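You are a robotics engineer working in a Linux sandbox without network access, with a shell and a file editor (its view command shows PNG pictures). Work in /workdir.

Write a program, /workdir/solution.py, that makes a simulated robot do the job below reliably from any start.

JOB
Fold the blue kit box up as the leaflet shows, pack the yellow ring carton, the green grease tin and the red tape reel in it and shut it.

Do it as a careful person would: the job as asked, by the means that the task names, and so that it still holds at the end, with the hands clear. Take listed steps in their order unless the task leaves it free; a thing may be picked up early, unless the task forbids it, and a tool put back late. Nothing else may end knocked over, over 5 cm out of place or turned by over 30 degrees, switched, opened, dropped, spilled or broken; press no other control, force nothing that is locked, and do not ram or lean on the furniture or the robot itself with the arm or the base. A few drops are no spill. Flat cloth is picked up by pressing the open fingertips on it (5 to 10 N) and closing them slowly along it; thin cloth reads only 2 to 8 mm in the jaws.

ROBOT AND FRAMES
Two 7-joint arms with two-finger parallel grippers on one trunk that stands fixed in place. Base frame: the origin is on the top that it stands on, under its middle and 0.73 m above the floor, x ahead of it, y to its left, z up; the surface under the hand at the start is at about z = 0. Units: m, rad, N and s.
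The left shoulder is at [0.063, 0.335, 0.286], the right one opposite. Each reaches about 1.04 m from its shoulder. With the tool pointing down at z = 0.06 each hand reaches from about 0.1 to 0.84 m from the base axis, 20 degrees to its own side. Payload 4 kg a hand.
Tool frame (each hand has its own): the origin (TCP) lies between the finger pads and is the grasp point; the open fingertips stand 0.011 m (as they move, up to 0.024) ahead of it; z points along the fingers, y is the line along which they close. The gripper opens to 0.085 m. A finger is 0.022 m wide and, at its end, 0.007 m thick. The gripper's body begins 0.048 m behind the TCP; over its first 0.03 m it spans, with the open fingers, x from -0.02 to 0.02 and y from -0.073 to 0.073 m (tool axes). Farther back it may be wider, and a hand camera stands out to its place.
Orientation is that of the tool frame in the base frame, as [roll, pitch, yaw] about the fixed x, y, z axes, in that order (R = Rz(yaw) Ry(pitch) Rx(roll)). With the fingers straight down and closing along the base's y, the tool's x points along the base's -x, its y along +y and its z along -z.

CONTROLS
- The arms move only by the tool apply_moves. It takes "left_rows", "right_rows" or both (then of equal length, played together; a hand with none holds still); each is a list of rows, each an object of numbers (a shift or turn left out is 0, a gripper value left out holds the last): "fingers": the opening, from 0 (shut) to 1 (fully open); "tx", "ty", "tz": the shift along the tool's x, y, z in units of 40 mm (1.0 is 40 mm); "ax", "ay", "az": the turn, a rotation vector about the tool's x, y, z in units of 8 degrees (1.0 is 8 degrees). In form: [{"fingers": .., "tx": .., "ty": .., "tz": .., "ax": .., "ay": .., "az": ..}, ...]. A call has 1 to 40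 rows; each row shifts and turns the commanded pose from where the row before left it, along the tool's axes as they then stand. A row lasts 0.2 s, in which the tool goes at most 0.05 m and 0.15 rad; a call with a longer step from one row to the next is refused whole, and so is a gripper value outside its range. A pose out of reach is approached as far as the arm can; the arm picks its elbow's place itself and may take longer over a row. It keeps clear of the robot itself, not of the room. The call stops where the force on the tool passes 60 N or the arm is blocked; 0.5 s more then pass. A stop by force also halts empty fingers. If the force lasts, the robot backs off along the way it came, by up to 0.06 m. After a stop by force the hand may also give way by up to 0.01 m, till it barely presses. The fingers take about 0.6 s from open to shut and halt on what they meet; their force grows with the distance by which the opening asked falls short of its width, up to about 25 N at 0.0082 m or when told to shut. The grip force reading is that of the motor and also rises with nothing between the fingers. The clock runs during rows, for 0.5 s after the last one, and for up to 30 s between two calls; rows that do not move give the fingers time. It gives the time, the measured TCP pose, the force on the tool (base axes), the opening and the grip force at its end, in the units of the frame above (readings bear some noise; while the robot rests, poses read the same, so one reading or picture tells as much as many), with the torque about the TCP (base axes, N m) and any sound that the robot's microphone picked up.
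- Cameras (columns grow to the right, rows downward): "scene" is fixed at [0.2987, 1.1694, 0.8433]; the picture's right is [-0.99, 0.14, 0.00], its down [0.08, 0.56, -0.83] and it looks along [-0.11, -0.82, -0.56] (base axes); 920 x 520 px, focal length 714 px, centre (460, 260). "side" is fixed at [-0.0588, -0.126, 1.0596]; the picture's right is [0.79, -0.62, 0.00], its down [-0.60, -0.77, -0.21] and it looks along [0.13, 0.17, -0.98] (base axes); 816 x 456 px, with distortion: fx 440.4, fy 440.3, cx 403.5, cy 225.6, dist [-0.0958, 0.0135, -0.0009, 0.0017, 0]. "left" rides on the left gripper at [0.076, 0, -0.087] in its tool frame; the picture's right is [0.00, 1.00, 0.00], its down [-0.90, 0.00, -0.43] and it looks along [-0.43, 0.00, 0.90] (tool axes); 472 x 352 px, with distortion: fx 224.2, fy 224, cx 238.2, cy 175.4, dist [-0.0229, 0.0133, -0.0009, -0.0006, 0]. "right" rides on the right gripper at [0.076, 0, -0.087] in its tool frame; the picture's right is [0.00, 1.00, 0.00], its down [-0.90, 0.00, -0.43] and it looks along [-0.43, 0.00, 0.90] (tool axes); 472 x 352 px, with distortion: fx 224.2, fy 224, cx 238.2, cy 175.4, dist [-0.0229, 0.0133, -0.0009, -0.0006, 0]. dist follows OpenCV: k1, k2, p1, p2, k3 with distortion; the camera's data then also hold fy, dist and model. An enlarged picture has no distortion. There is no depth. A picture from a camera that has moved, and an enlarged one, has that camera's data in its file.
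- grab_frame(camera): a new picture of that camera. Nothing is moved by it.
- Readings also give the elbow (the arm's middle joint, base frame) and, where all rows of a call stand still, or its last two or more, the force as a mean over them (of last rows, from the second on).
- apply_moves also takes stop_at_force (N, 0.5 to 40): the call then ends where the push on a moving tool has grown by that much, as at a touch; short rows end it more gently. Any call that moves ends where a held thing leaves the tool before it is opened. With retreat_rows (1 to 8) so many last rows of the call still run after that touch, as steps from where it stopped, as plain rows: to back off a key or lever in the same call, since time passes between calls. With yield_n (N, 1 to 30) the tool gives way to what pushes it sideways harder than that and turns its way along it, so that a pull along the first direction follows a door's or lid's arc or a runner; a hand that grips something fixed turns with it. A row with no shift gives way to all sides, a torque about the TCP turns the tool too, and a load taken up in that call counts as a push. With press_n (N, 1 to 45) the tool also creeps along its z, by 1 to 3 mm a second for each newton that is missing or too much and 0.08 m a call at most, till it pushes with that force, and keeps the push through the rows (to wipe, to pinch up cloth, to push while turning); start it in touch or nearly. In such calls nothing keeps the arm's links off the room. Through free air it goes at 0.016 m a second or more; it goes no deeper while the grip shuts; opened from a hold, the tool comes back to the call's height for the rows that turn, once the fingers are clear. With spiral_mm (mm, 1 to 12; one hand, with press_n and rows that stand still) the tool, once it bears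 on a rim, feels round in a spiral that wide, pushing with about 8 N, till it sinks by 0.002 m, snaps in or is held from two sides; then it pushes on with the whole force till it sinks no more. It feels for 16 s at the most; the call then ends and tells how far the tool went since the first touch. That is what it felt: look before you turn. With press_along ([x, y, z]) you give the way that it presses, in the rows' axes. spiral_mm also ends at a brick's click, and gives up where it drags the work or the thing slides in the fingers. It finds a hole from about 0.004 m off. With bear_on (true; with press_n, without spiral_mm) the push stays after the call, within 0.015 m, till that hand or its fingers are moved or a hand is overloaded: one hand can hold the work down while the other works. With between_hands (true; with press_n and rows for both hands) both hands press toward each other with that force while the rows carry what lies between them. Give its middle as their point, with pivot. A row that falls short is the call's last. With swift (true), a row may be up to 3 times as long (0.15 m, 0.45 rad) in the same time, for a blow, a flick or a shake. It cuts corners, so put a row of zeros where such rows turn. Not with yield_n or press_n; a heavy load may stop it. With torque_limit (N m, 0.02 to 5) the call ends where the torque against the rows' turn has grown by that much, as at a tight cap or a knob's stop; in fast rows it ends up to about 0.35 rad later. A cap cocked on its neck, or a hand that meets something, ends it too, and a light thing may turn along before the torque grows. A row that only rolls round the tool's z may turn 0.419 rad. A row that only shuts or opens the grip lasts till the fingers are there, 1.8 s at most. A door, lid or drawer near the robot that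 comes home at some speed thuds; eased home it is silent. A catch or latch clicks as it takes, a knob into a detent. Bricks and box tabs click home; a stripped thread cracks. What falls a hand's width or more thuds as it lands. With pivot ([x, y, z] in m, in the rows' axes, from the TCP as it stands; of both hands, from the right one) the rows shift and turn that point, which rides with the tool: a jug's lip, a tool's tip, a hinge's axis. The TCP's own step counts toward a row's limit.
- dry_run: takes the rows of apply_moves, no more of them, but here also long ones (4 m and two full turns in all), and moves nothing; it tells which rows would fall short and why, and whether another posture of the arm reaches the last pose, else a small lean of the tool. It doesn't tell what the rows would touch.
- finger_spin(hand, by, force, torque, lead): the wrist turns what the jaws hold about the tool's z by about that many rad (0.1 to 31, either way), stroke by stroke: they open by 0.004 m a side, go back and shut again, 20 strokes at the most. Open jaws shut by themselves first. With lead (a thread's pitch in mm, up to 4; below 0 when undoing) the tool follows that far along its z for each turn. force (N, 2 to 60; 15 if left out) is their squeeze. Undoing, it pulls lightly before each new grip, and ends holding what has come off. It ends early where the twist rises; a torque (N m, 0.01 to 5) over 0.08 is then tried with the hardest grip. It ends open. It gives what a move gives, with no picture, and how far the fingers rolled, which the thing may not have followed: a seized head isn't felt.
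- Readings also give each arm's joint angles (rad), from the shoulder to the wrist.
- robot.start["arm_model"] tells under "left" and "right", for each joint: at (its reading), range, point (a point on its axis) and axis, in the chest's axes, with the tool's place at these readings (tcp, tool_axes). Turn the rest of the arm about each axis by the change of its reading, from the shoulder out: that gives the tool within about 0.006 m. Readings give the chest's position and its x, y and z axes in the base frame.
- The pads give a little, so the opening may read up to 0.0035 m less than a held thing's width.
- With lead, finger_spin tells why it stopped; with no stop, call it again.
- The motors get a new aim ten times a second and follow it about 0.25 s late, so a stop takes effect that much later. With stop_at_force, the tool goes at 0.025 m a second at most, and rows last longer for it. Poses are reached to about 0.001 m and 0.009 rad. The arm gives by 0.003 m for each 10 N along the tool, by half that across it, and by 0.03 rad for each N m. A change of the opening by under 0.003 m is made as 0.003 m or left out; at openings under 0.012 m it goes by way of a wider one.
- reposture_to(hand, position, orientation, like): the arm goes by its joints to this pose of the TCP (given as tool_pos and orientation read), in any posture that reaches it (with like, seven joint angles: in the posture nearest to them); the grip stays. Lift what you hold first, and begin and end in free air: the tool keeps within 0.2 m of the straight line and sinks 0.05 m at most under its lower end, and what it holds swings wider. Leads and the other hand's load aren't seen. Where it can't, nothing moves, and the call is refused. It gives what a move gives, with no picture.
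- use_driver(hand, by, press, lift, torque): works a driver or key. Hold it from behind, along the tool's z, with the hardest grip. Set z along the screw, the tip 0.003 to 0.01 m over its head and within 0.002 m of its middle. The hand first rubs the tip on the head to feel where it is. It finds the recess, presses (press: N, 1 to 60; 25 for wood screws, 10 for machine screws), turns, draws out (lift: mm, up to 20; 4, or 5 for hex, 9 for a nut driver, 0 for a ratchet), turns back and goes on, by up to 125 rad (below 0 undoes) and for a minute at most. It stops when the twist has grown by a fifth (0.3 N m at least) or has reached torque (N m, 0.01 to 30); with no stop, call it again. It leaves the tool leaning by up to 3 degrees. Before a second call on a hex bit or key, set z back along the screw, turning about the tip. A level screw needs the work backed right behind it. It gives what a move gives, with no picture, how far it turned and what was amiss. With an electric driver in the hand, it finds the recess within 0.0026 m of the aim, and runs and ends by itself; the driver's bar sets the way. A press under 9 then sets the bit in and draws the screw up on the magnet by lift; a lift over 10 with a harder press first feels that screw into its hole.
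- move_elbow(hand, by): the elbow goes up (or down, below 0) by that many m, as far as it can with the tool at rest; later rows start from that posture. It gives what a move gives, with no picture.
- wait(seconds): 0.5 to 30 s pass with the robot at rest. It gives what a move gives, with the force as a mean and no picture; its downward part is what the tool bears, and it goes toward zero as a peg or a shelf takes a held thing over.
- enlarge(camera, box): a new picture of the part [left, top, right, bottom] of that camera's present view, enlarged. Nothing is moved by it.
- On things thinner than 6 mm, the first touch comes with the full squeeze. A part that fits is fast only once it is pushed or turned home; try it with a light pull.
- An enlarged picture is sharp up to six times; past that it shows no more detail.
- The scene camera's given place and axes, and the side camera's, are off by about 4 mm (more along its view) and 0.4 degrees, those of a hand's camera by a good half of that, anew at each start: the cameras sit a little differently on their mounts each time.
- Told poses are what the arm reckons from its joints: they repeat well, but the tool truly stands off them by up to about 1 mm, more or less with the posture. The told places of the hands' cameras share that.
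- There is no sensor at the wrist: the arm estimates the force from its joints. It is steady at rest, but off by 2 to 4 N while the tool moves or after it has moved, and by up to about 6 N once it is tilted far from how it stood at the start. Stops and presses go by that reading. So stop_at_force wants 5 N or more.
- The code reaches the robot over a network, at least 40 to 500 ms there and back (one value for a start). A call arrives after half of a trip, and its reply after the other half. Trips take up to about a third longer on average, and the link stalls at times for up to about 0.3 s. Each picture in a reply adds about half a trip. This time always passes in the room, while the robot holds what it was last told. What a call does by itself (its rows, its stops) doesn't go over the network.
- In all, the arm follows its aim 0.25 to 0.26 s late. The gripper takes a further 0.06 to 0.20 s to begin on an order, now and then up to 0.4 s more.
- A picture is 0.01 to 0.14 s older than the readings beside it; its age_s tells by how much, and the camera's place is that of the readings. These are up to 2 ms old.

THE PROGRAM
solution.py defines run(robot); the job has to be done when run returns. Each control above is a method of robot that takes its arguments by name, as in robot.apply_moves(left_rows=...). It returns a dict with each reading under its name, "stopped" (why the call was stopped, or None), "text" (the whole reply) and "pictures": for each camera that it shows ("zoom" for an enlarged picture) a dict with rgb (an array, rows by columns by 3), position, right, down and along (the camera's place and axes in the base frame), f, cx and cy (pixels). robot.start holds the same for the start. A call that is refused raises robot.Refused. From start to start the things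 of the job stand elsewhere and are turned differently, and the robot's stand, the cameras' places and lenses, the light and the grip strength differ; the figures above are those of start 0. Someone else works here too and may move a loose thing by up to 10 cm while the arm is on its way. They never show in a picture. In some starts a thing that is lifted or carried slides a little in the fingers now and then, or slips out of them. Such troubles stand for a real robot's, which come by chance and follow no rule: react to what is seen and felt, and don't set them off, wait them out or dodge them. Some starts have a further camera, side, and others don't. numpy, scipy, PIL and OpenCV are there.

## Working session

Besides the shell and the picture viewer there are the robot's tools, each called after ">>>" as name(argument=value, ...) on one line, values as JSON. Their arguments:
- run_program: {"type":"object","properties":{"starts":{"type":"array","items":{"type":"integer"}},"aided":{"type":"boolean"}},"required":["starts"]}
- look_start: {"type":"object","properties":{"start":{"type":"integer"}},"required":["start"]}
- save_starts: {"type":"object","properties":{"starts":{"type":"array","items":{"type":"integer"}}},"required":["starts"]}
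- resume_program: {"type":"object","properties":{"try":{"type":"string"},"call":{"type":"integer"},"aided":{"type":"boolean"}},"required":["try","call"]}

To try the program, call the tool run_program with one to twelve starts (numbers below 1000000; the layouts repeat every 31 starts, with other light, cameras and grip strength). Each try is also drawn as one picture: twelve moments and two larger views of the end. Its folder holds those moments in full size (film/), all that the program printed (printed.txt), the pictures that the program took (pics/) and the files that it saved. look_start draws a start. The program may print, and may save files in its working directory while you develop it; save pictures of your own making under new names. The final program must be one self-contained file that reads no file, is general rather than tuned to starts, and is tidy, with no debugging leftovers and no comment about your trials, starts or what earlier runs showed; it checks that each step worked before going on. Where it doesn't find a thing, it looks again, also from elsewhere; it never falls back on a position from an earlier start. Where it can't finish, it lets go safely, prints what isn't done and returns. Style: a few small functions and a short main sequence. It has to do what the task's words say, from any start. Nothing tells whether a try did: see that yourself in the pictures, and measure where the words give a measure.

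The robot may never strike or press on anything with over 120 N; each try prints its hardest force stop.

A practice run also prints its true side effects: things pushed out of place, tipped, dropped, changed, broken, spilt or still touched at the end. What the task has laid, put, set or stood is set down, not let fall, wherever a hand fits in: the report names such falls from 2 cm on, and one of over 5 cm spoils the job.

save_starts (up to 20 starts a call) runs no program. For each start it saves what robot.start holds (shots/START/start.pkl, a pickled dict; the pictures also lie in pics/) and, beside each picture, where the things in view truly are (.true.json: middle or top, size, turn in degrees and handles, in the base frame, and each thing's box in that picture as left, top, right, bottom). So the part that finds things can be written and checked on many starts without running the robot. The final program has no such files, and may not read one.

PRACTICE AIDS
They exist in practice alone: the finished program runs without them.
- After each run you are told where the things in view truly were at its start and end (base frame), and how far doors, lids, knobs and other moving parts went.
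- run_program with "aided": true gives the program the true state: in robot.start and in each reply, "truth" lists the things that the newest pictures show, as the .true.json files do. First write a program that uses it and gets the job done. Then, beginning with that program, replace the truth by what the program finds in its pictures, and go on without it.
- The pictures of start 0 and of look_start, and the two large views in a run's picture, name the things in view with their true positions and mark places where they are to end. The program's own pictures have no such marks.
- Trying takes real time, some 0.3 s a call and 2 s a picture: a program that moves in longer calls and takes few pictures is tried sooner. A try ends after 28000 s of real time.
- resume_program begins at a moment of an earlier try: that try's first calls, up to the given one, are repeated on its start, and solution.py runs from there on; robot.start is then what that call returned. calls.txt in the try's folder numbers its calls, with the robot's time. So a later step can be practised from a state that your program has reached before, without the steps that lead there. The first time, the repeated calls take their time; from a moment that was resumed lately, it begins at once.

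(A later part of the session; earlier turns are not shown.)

```bash
cd /workdir; cat src/a_geom.py; cat p272.py; cat fs1.py; cat of.py
```

```text
"""Fold the blue kit box, pack the carton, the tin and the reel in it and shut it.

Lengths are in mm and angles in degrees, except where the robot is spoken to.
Poses are 4 x 4 matrices, and most functions take whole arrays of them.
"""
import re
from collections import Counter, namedtuple
from contextlib import suppress
from functools import cached_property, partial
from types import SimpleNamespace

import cv2
import numpy as np
from scipy import ndimage
from scipy.optimize import least_squares
from scipy.spatial.transform import Rotation

X, Y, Z = range(3)
LEFT, RIGHT = 1, -1
HANDS = {LEFT: "left", RIGHT: "right"}
RNG = np.random.default_rng(0)


class Trouble(Exception):
    """A step did not go as planned."""


# ---------------------------------------------------------------- geometry

def sin(angle):
    return np.sin(np.radians(angle))


def cos(angle):
    return np.cos(np.radians(angle))


def bearing(x, y):
    return np.degrees(np.arctan2(y, x))


def wrap(angle):
    return (angle + 180) % 360 - 180


def length(vectors):
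    return np.sqrt(np.einsum("...i,...i", vectors, vectors))


def shift(x=0.0, y=0.0, z=0.0):
    pose = np.tile(np.eye(4), np.broadcast(x, y, z).shape + (1, 1))
    pose[..., 0, 3], pose[..., 1, 3], pose[..., 2, 3] = x, y, z
    return pose


def turn(axis, angle):
    i, j = (axis + 1) % 3, (axis + 2) % 3
    pose = np.tile(np.eye(4), np.shape(angle) + (1, 1))
    pose[..., i, i] = pose[..., j, j] = cos(angle)
    pose[..., j, i], pose[..., i, j] = sin(angle), -sin(angle)
    return pose


def place(x, y, yaw):
    return shift(x, y) @ turn(Z, yaw)


def spot_of(pose):
    """The x, y and yaw of a pose."""
    return pose[0, 3], pose[1, 3], bearing(pose[0, 0], pose[1, 0])


def inverse(pose):
    return np.linalg.inv(pose)


def apply(pose, points):
    return points @ pose[..., :3, :3].swapaxes(-1, -2) + pose[..., None, :3, 3]


def aim(yaw, lean_x=0.0, lean_y=0.0):
    """Fingers down and hand camera toward yaw, the wrist leaning toward +x and +y."""
    return turn(X, -lean_y) @ turn(Y, lean_x) @ turn(Z, yaw) @ turn(X, 180)


def search(cost, ranges, islands=16, rounds=18, size=24, guess=None, enough=-np.inf):
    """Minimise cost by cross-entropy searches run side by side, dropping the poor ones.

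    ranges maps each name to (low, high) or to a list of choices. cost is given all
    candidates at once, as columns under those names. Returns the best and its cost.
    """
    names = list(ranges)
    chosen = np.array([isinstance(ranges[name], list) for name in names])
    low, high = np.array([(min(ranges[name]), max(ranges[name])) for name in names], float).T
    mean = RNG.uniform(low, high, (islands, len(names)))
    for i, name in enumerate(names):
        if chosen[i]:
            mean[:, i] = RNG.permutation(np.resize(RNG.permutation(ranges[name]), islands))
        if guess and name in guess:
            mean[:max(1, islands // 4), i] = guess[name]
    spread = np.tile(np.where(chosen, 0, (high - low) / 4), (islands, 1))
    best = mean
    for step in range(rounds):
        trials = mean[:, None] + spread[:, None] * RNG.normal(size=(len(mean), size, len(names)))
        trials = np.clip(trials, low, high)
        trials[:, 0], trials[:, 1] = best, mean
        columns = trials.reshape(-1, len(names)).T[..., None]
        costs = cost(SimpleNamespace(**dict(zip(names, columns)))).reshape(-1, size)
        elite = np.take_along_axis(trials, costs.argsort(1)[:, :size // 5, None], 1)
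        spread = 0.55 * spread + 0.5 * np.sqrt(((elite - mean[:, None]) ** 2).mean(1))
        keep = costs.min(1).argsort()[:max(2, len(mean) // 2) if step % 4 == 3 else None]
        best, mean, spread = elite[keep, 0], elite[keep].mean(1), spread[keep]
        if costs.min() <= enough:
            break
    return SimpleNamespace(**dict(zip(names, best[0]))), costs.min()


def one(choice):
    """A result of search in the form in which its cost takes candidates."""
    return SimpleNamespace(**{name: np.full((1, 1), value) for name, value in vars(choice).items()})


# ---------------------------------------------------------------- the arms

UPPER_ARM, FOREARM, WRIST_TO_TOOL = 421, 314, 310
OPEN, PAD_HALF_WIDTH, PAD_THICKNESS = 85, 11, 7
HAND_CAMERA = shift(76, 0, -87) @ turn(Y, -25.5) @ turn(Z, 90)
FINGER_BALLS = 8
PALM_BALLS = [(0, 0, -95, 40), (80, 0, -92, 21), (50, 0, -108, 16), (-46, 0, -100, 26),
              (0, 0, -140, 46), (55, 20, -160, 28), (55, -20, -160, 28), (0, 0, -195, 46)]
HAND_BALLS = FINGER_BALLS + 2 + len(PALM_BALLS)
BERTH = np.r_[np.zeros(HAND_BALLS + 2), 0, 0, 5, 10, 15, 22, 32].astype(np.float32)


def tip(width):
    """How far the fingertips stand ahead of the tool's origin at this opening."""
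    return np.sqrt(57.5 ** 2 - (37 - (OPEN - width) / 2) ** 2) - 33


def shoulder(side):
    return shift(60, 330 * side, 286)


def joints(tool, side):
    """Joints 1, 2 and 4 to 7 that put the tool there with the elbow straight up."""
    wrist = tool[..., :3, 3] - WRIST_TO_TOOL * tool[..., :3, 2] - shoulder(side)[..., :3, 3]
    span = np.clip(length(wrist), 150, UPPER_ARM + FOREARM - 1)
    bend = np.arccos((span ** 2 - UPPER_ARM ** 2 - FOREARM ** 2) / (2 * UPPER_ARM * FOREARM))
    azimuth = bearing(wrist[..., 0], wrist[..., 1])
    stoop = (bearing(wrist[..., 2], length(wrist[..., :2]))
             - bearing(UPPER_ARM + FOREARM * np.cos(bend), FOREARM * np.sin(bend)))
    hand = turn(Y, -stoop - np.degrees(bend)) @ turn(Z, -azimuth) @ tool
    return np.stack([azimuth, stoop, np.degrees(bend), bearing(hand[..., 0, 2], hand[..., 1, 2]),
                     bearing(hand[..., 2, 2], length(hand[..., :2, 2])),
                     bearing(hand[..., 2, 0], -hand[..., 2, 1])], -1)


def tool_pose(angles, side):
    azimuth, stoop, bend, twist, nod, roll = np.moveaxis(angles, -1, 0)
    return (shoulder(side) @ turn(Z, azimuth) @ turn(Y, stoop) @ shift(z=UPPER_ARM)
            @ turn(Y, bend) @ shift(z=FOREARM) @ turn(Z, twist) @ turn(Y, nod)
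            @ turn(Z, roll + 180) @ shift(z=WRIST_TO_TOOL))


def elbow_place(angles, side):
    azimuth, stoop = angles[..., 0], angles[..., 1]
    way = np.stack([sin(stoop) * cos(azimuth), sin(stoop) * sin(azimuth), cos(stoop)], -1)
    return shoulder(side)[..., :3, 3] + UPPER_ARM * way


def joint_slack(tool, side, angles):
    """How far, about in mm, the arm is from its limits, from leaning back and from a straight wrist."""
    span = length(tool[..., :3, 3] - WRIST_TO_TOOL * tool[..., :3, 2] - shoulder(side)[..., :3, 3])
    azimuth, stoop, _, twist, nod, roll = np.moveaxis(angles, -1, 0)
    return np.min([span - 265, 710 - span, 160 - abs(azimuth), 5 * stoop + 20, 2 * (110 - nod), 155 - abs(roll),
                   150 * (sin(nod) * (cos(twist) + 0.5 * abs(sin(twist))) - 0.2)], 0)


def hand_balls(width):
    """Balls (x, y, z, radius) that cover a hand, in its tool frame; fingers first."""
    end, face = tip(width), width / 2
    finger = [(-6.5, face + 3.5, end - 4.5, 5), (6.5, face + 3.5, end - 4.5, 5),
              (0, face + 4, end - 21, 11), (0, face + 14, end - 46, 18)]
    knuckle = (0, 43 + 0.07 * width, -64 - 0.2 * width, 24)
    return np.array([(x, y * half, z, radius) for x, y, z, radius in finger + [knuckle]
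                     for half in (1, -1)] + PALM_BALLS)


def arm_balls(tool, width, side, angles):
    """Middles and radii of balls that cover hand and arm, for a row of poses and openings."""
    hand = np.array([hand_balls(w) for w in np.broadcast_to(width, tool.shape[-3])])
    top, elbow = shoulder(side)[..., :3, 3], elbow_place(angles, side)
    wrist = tool[..., :3, 3] - WRIST_TO_TOOL * tool[..., :3, 2]
    limbs = ([wrist + 55 * tool[..., :3, 2]] + [wrist + s * (elbow - wrist) for s in (0, .25, .5, .75)]
             + [elbow + s * (top - elbow) for s in (0, .2, .4, .58)])
    middles = np.concatenate([apply(tool, hand[..., :3]), np.stack(limbs, -2)], -2)
    radii = np.r_[hand[0, :, 3], 52, 66, 54, 56, 64, 80, 66, 60, 56]
    return middles.astype(np.float32), radii.astype(np.float32)


def gap_between(first, second):
    """The least gap between the balls of two arms, less the berth that the robot gives its limbs."""
    (a, a_radii), (b, b_radii) = first, second
    squares = (a * a).sum(-1)[..., None] + (b * b).sum(-1)[..., None, :] - 2 * a @ b.swapaxes(-1, -2)
    return (np.sqrt(np.maximum(squares, 0)) - ((a_radii + BERTH)[:, None] + b_radii + BERTH)).min((-1, -2))


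# ---------------------------------------------------------------- the box and what goes in it

CARD, WALL_HEIGHT, ITEM_HEIGHT = 3, 42, 18
Panel = namedtuple("Panel", "parent hinge outline")
Block = namedtuple("Block", "into half rounding")


def blank():
    """The flat blank: x across it, y toward the lid. A hinge is (x, y, outward direction)."""
    def mirrored(half):
        return half + [(-x, y) for x, y in half[::-1]]

    panels = {
        "base": Panel(None, None, mirrored([(81.5, -81.6), (81.5, 81.7)])),
        "front wall": Panel("base", (0, -81.6, -90), mirrored([(83, -120.6), (83, -81.6)])),
        "wall top": Panel("front wall", (0, -120.6, -90), mirrored([(79, -127.5), (79, -120.6)])),
        "inner wall": Panel("wall top", (0, -127.5, -90), mirrored([(76, -163.5), (79, -127.5)])),
        "back wall": Panel("base", (0, 81.7, 90), mirrored([(83, 81.7), (83, 120.5)])),
        "lid": Panel("back wall", (0, 120.5, 90), mirrored([(77, 120.5), (77, 273.6)])),
        "lid flap": Panel("lid", (0, 273.6, 90), mirrored([(72, 273.6), (60, 304)]))}
    for name, s in (("left", -1), ("right", 1)):
        side = name + " side"
        for part, parent, (x, y, outward), outline in (
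                (" side", "base", (81.5, 0, 90 - 90 * s),
                 [(81.5, -78.3), (120.5, -78.3), (120.5, 78.3), (81.5, 78.3)]),
                (" front ear", side, (102, -78.3, -90),
                 [(84.5, -127.5), (108, -127.5), (119, -108), (119, -78.3), (84.5, -78.3)]),
                (" back ear", side, (102, 78.3, 90),
                 [(84.5, 78.3), (119, 78.3), (119, 105), (108, 124), (84.5, 124)]),
                (" lid wing", "lid", (77, 208, 90 - 90 * s),
                 [(77, 127), (83, 128), (89, 131.5), (97, 140.5), (103, 150.5), (107.5, 162),
                  (107.5, 255), (77, 266)])):
            panels[name + part] = Panel(parent, (s * x, y, outward),
                                        [(s * u, v) for u, v in outline[::s]])
    return panels


PANELS = blank()
HINGES = list(PANELS)[1:]
SIDES = ["left side", "right side"]
EARS = [name for name in HINGES if name.endswith("ear")]
WINGS = [name for name in HINGES if name.endswith("wing")]
ROLLED = ["front wall", "wall top", "inner wall"]
LID = ["back wall", "lid", "lid flap"]
BOUNDS = {name: np.c_[(np.min(panel.outline, 0), np.max(panel.outline, 0)), (0, CARD)]
          for name, panel in PANELS.items()}
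INSIDE = np.array([(-68, -61), (68, 64.5)])
Item = namedtuple("Item", "colour length width round")
ITEMS = {"ring carton": Item("yellow", 70, 42, False), "grease tin": Item("green", 50, 50, True),
         "tape reel": Item("red", 54, 54, True)}


def carried_by(names):
    """These panels and all that hang on them."""
    children = [name for name in HINGES if PANELS[name].parent in names]
    return [*names, *carried_by(children)] if children else list(names)


def folded(angles):
    """For each panel, the move from the flat blank to its place at these hinge angles."""
    poses = {"base": shift()}
    for name in HINGES:
        hinge = shift(z=CARD / 2) @ place(*PANELS[name].hinge)
        poses[name] = poses[PANELS[name].parent] @ hinge @ turn(Y, -angles[name]) @ inverse(hinge)
    return poses


def border(outline, step):
    """Points along a closed outline, and the outline's direction at each."""
    points, ways = [], []
    for a, b in zip(np.array(outline, float), np.roll(outline, -1, 0)):
        count = int(np.ceil(length(b - a) / step))
        points += [a + (b - a) * (i + 0.5) / count for i in range(count)]
        ways += [(b - a) / length(b - a)] * count
    return np.array(points), np.array(ways)


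def lifted(points, z):
    return np.c_[points, np.full(len(points), z)]


def box_points(angles, step, panels=PANELS):
    """Points along the edges of the panels, in the box's frame."""
    return np.vstack([apply(pose, lifted(np.vstack([border(PANELS[name].outline, step)[0],
                                                    PANELS[name].outline]), CARD / 2))
                      for name, pose in folded(angles).items() if name in panels])


def standing(angles, but=()):
    """The panels that stand off the table, as blocks in the box's frame."""
    return [Block(shift(*-BOUNDS[name].mean(0)) @ inverse(pose), np.ptp(BOUNDS[name], axis=0) / 2, 0)
            for name, pose in folded(angles).items() if name not in but
            and apply(pose, lifted(PANELS[name].outline, 0))[:, 2].max() > 8]


def item_block(name, pose):
    item = ITEMS[name]
    rounding = item.round * item.width / 2
    return Block(inverse(pose @ shift(z=ITEM_HEIGHT / 2)),
                 np.array([item.length / 2 - rounding, item.width / 2 - rounding, ITEM_HEIGHT / 2]), rounding)


def gap_to_blocks(middles, radii, blocks):
    """The least gap between each set of balls and the blocks."""
    points = middles.reshape(-1, 3).T.astype(np.float32)
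    gap = np.full(points.shape[1], 999, np.float32)
    for into, half, rounding in blocks:
        into = into.astype(np.float32)
        x, y, z = abs(into[:3, :3] @ points + into[:3, 3:]) - half[:, None].astype(np.float32)
        flat = np.hypot(np.maximum(x, 0), np.maximum(y, 0)) + np.minimum(np.maximum(x, y), 0) - rounding
        gap = np.minimum(gap, np.where(z > 0, np.hypot(np.maximum(flat, 0), z), flat))
    return (gap.reshape(middles.shape[:-1]) - radii).min(-1)


def item_rim(name, z=0.0):
    item = ITEMS[name]
    if item.round:
        ways = np.arange(0, 360, 15)
        return lifted(np.c_[cos(ways), sin(ways)] * item.width / 2, z)
    corners = np.array([(1, 1), (-1, 1), (-1, -1), (1, -1)]) * (item.length, item.width) / 2
    return lifted(np.r_[corners, border(corners, 20)[0]], z)
import sys; sys.argv=['x']; exec(open('t4.py').read().split("if __name__")[0])
exec('def files'+open('of.py').read().split('def files')[1].split("if __name__")[0]); import json; from PIL import Image
s=pickle.load(open('/tmp/134_start272.pkl','rb'))
f,w=make(24); w.room=s.room; w.items=dict(s.items); w.items['ring carton']=(-5,222,54)
w.box=with_angles(np.r_[345,193,144,np.full(len(HINGES),90.)],{'back wall':28,'lid':0,'lid flap':55}); w.locked=True
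def why(job,c):
    p=c; p.frame=w.frame[None,None]; slack,loose,way=job_slack(w,job,p)
    print('   ',np.ravel(slack).round(),{k:round(float(v[0,0])) for k,v in vars(c).items() if np.shape(v)==(1,1) and not k.endswith('-1')})
if __name__=='__main__':
  for item in [(-5,222,54),(2,218,55)]:
    w.items['ring carton']=item
    for job in (aside_job(w,'ring carton',w.frame[None]),):
        for effort in (2,2,3,4,5):
            ranges={"side":[LEFT,RIGHT],**job.ranges}
            best,cost=search(lambda p: judge(w,job,p)[0],ranges,islands=16*effort,rounds=18+6*effort) if effort==2 else (None,None)
            c=plan(w,job,effort=effort); print(item,job.name,effort,c and (round(c.cost),round(c.slack),c.in_the_way),cost)
            if best: why(job,one(best))
exec(open('of.py').read().split("if __name__")[0])
f='134_start278'
if not os.path.exists('/tmp/w278.pkl'):
    w=resurvey(f); pickle.dump(w,open('/tmp/w278.pkl','wb'))
w=pickle.load(open('/tmp/w278.pkl','rb'))
P=lambda *n:[p for k in n for p in group([f'runs/{f}/pics/{k}_left.png',f'runs/{f}/pics/{k+1}_right.png'],w.mounts,w.fixed)]
def tell(pose):
    c=apply(pose,np.array([[0,0,9.]]))[0]; return f'centre {c.round()} tilt {np.degrees(np.arccos(pose[2,2])):.0f} toward {bearing(pose[0,2],pose[1,2]):.0f}'
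for ks in [(391,400),(400,408),(429,439),(439,448),(498,506),(506,513),(533,)]:
    pics=P(*ks); box=with_angles(np.r_[300,200,160,np.full(len(HINGES),90.)],{'back wall':28,'lid':0,'lid flap':55})
    fit=fit_box(pics,rough_place(pics,box,200,60))
    for name in ITEMS:
        ss=sightings(pics,name)
        if not ss or name!='tape reel' and ks[0] not in (391,439,533): continue
        spot=np.r_[ss[0][:2],20]; t=time.time(); views=[item_votes(p,name,spot,box_state(fit.values)) for p in pics]; pose,share=fit_solid(name,spot,views)
        print(ks,name,np.round(ss[0]),tell(pose),f'share {share:.2f} flat {likeness(name,place(*ss[0][:3])[None],views)[0]:.2f} box {fit.share:.2f} {time.time()-t:.1f}s',[int((v[2]>0).sum()) for v in views])
# rebuild the survey of an unaided try from its pictures
exec(open('dev_now.py').read())
import sys, json
from PIL import Image
exec('def show'+open('lf4.py').read().split('def show')[1].split("tiles=[]")[0])
def files(f): return sorted(glob.glob(f'runs/{f}/pics/*.png'),key=lambda s:int(s.split('/')[-1].split('_')[0]))
def data(p):
    d=json.load(open(p[:-4]+'.json')); d=d.get('camera',d) if isinstance(d.get('camera'),dict) else d
    return dict(d,rgb=np.array(Image.open(p).convert('RGB')))
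def cam(p): return p.split('_')[-1][:-4]
def tool_of(d):
    told=shift(*np.multiply(d['position'],1000)); told[:3,:3]=np.transpose([d['right'],d['down'],d['along']]); return told@inverse(HAND_CAMERA)
def group(ps,mounts,fixed,width=85):
    D={cam(p):data(p) if os.path.exists(p[:-4]+'.json') else dict(fixed[cam(p)],rgb=np.array(Image.open(p).convert('RGB'))) for p in ps}; balls=[]
    for s,n in HANDS.items():
        t=tool_of(D[n])[None]; m,r=arm_balls(t,width,s,joints(t,s)); balls.append((m[0],r))
    balls=tuple(map(np.concatenate,zip(*balls)))
    return [Picture(c,d,mounts[c],balls) for c,d in D.items()]
def resurvey(f):
    F=files(f); w=SimpleNamespace(box=np.r_[TABLE_MIDDLE,np.zeros(len(HINGES))],items={},mounts={c:shift() for c in ('left','right','scene','side')})
    fixed={cam(p):data(p) for p in F[:4]}; seen=[]; doubts=dict.fromkeys(ITEMS,np.inf); sure=False
    while {cam(p) for p in F[:4]}=={'left','right','scene','side'}:
        fresh=group(F[:4],w.mounts,fixed); F=F[4:]; seen+=fresh
        for name in ITEMS:
            for s in sightings(fresh,name)[:1]:
                if s.doubt<doubts[name]: w.items[name],doubts[name]=s[:3],s.doubt
        sure=sure or find_blank(w,seen[-16:])
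    w.room=Room(seen,place(*w.box[:3]),w.items.values()); w.seen=seen; w.fixed=fixed; w.doubts=doubts
    return w
if __name__=='__main__':
    T=[]
    for f in sys.argv[1:]:
        w=resurvey(f); print(f,len(w.seen),w.box[:3],{k:np.round(v) for k,v in w.items.items()},w.doubts); T.append(show(w.room,w.box,w.items)); pickle.dump(w,open(f'/tmp/{f}.pkl','wb'))
    Image.fromarray(np.hstack(T)).save('m.png')
```

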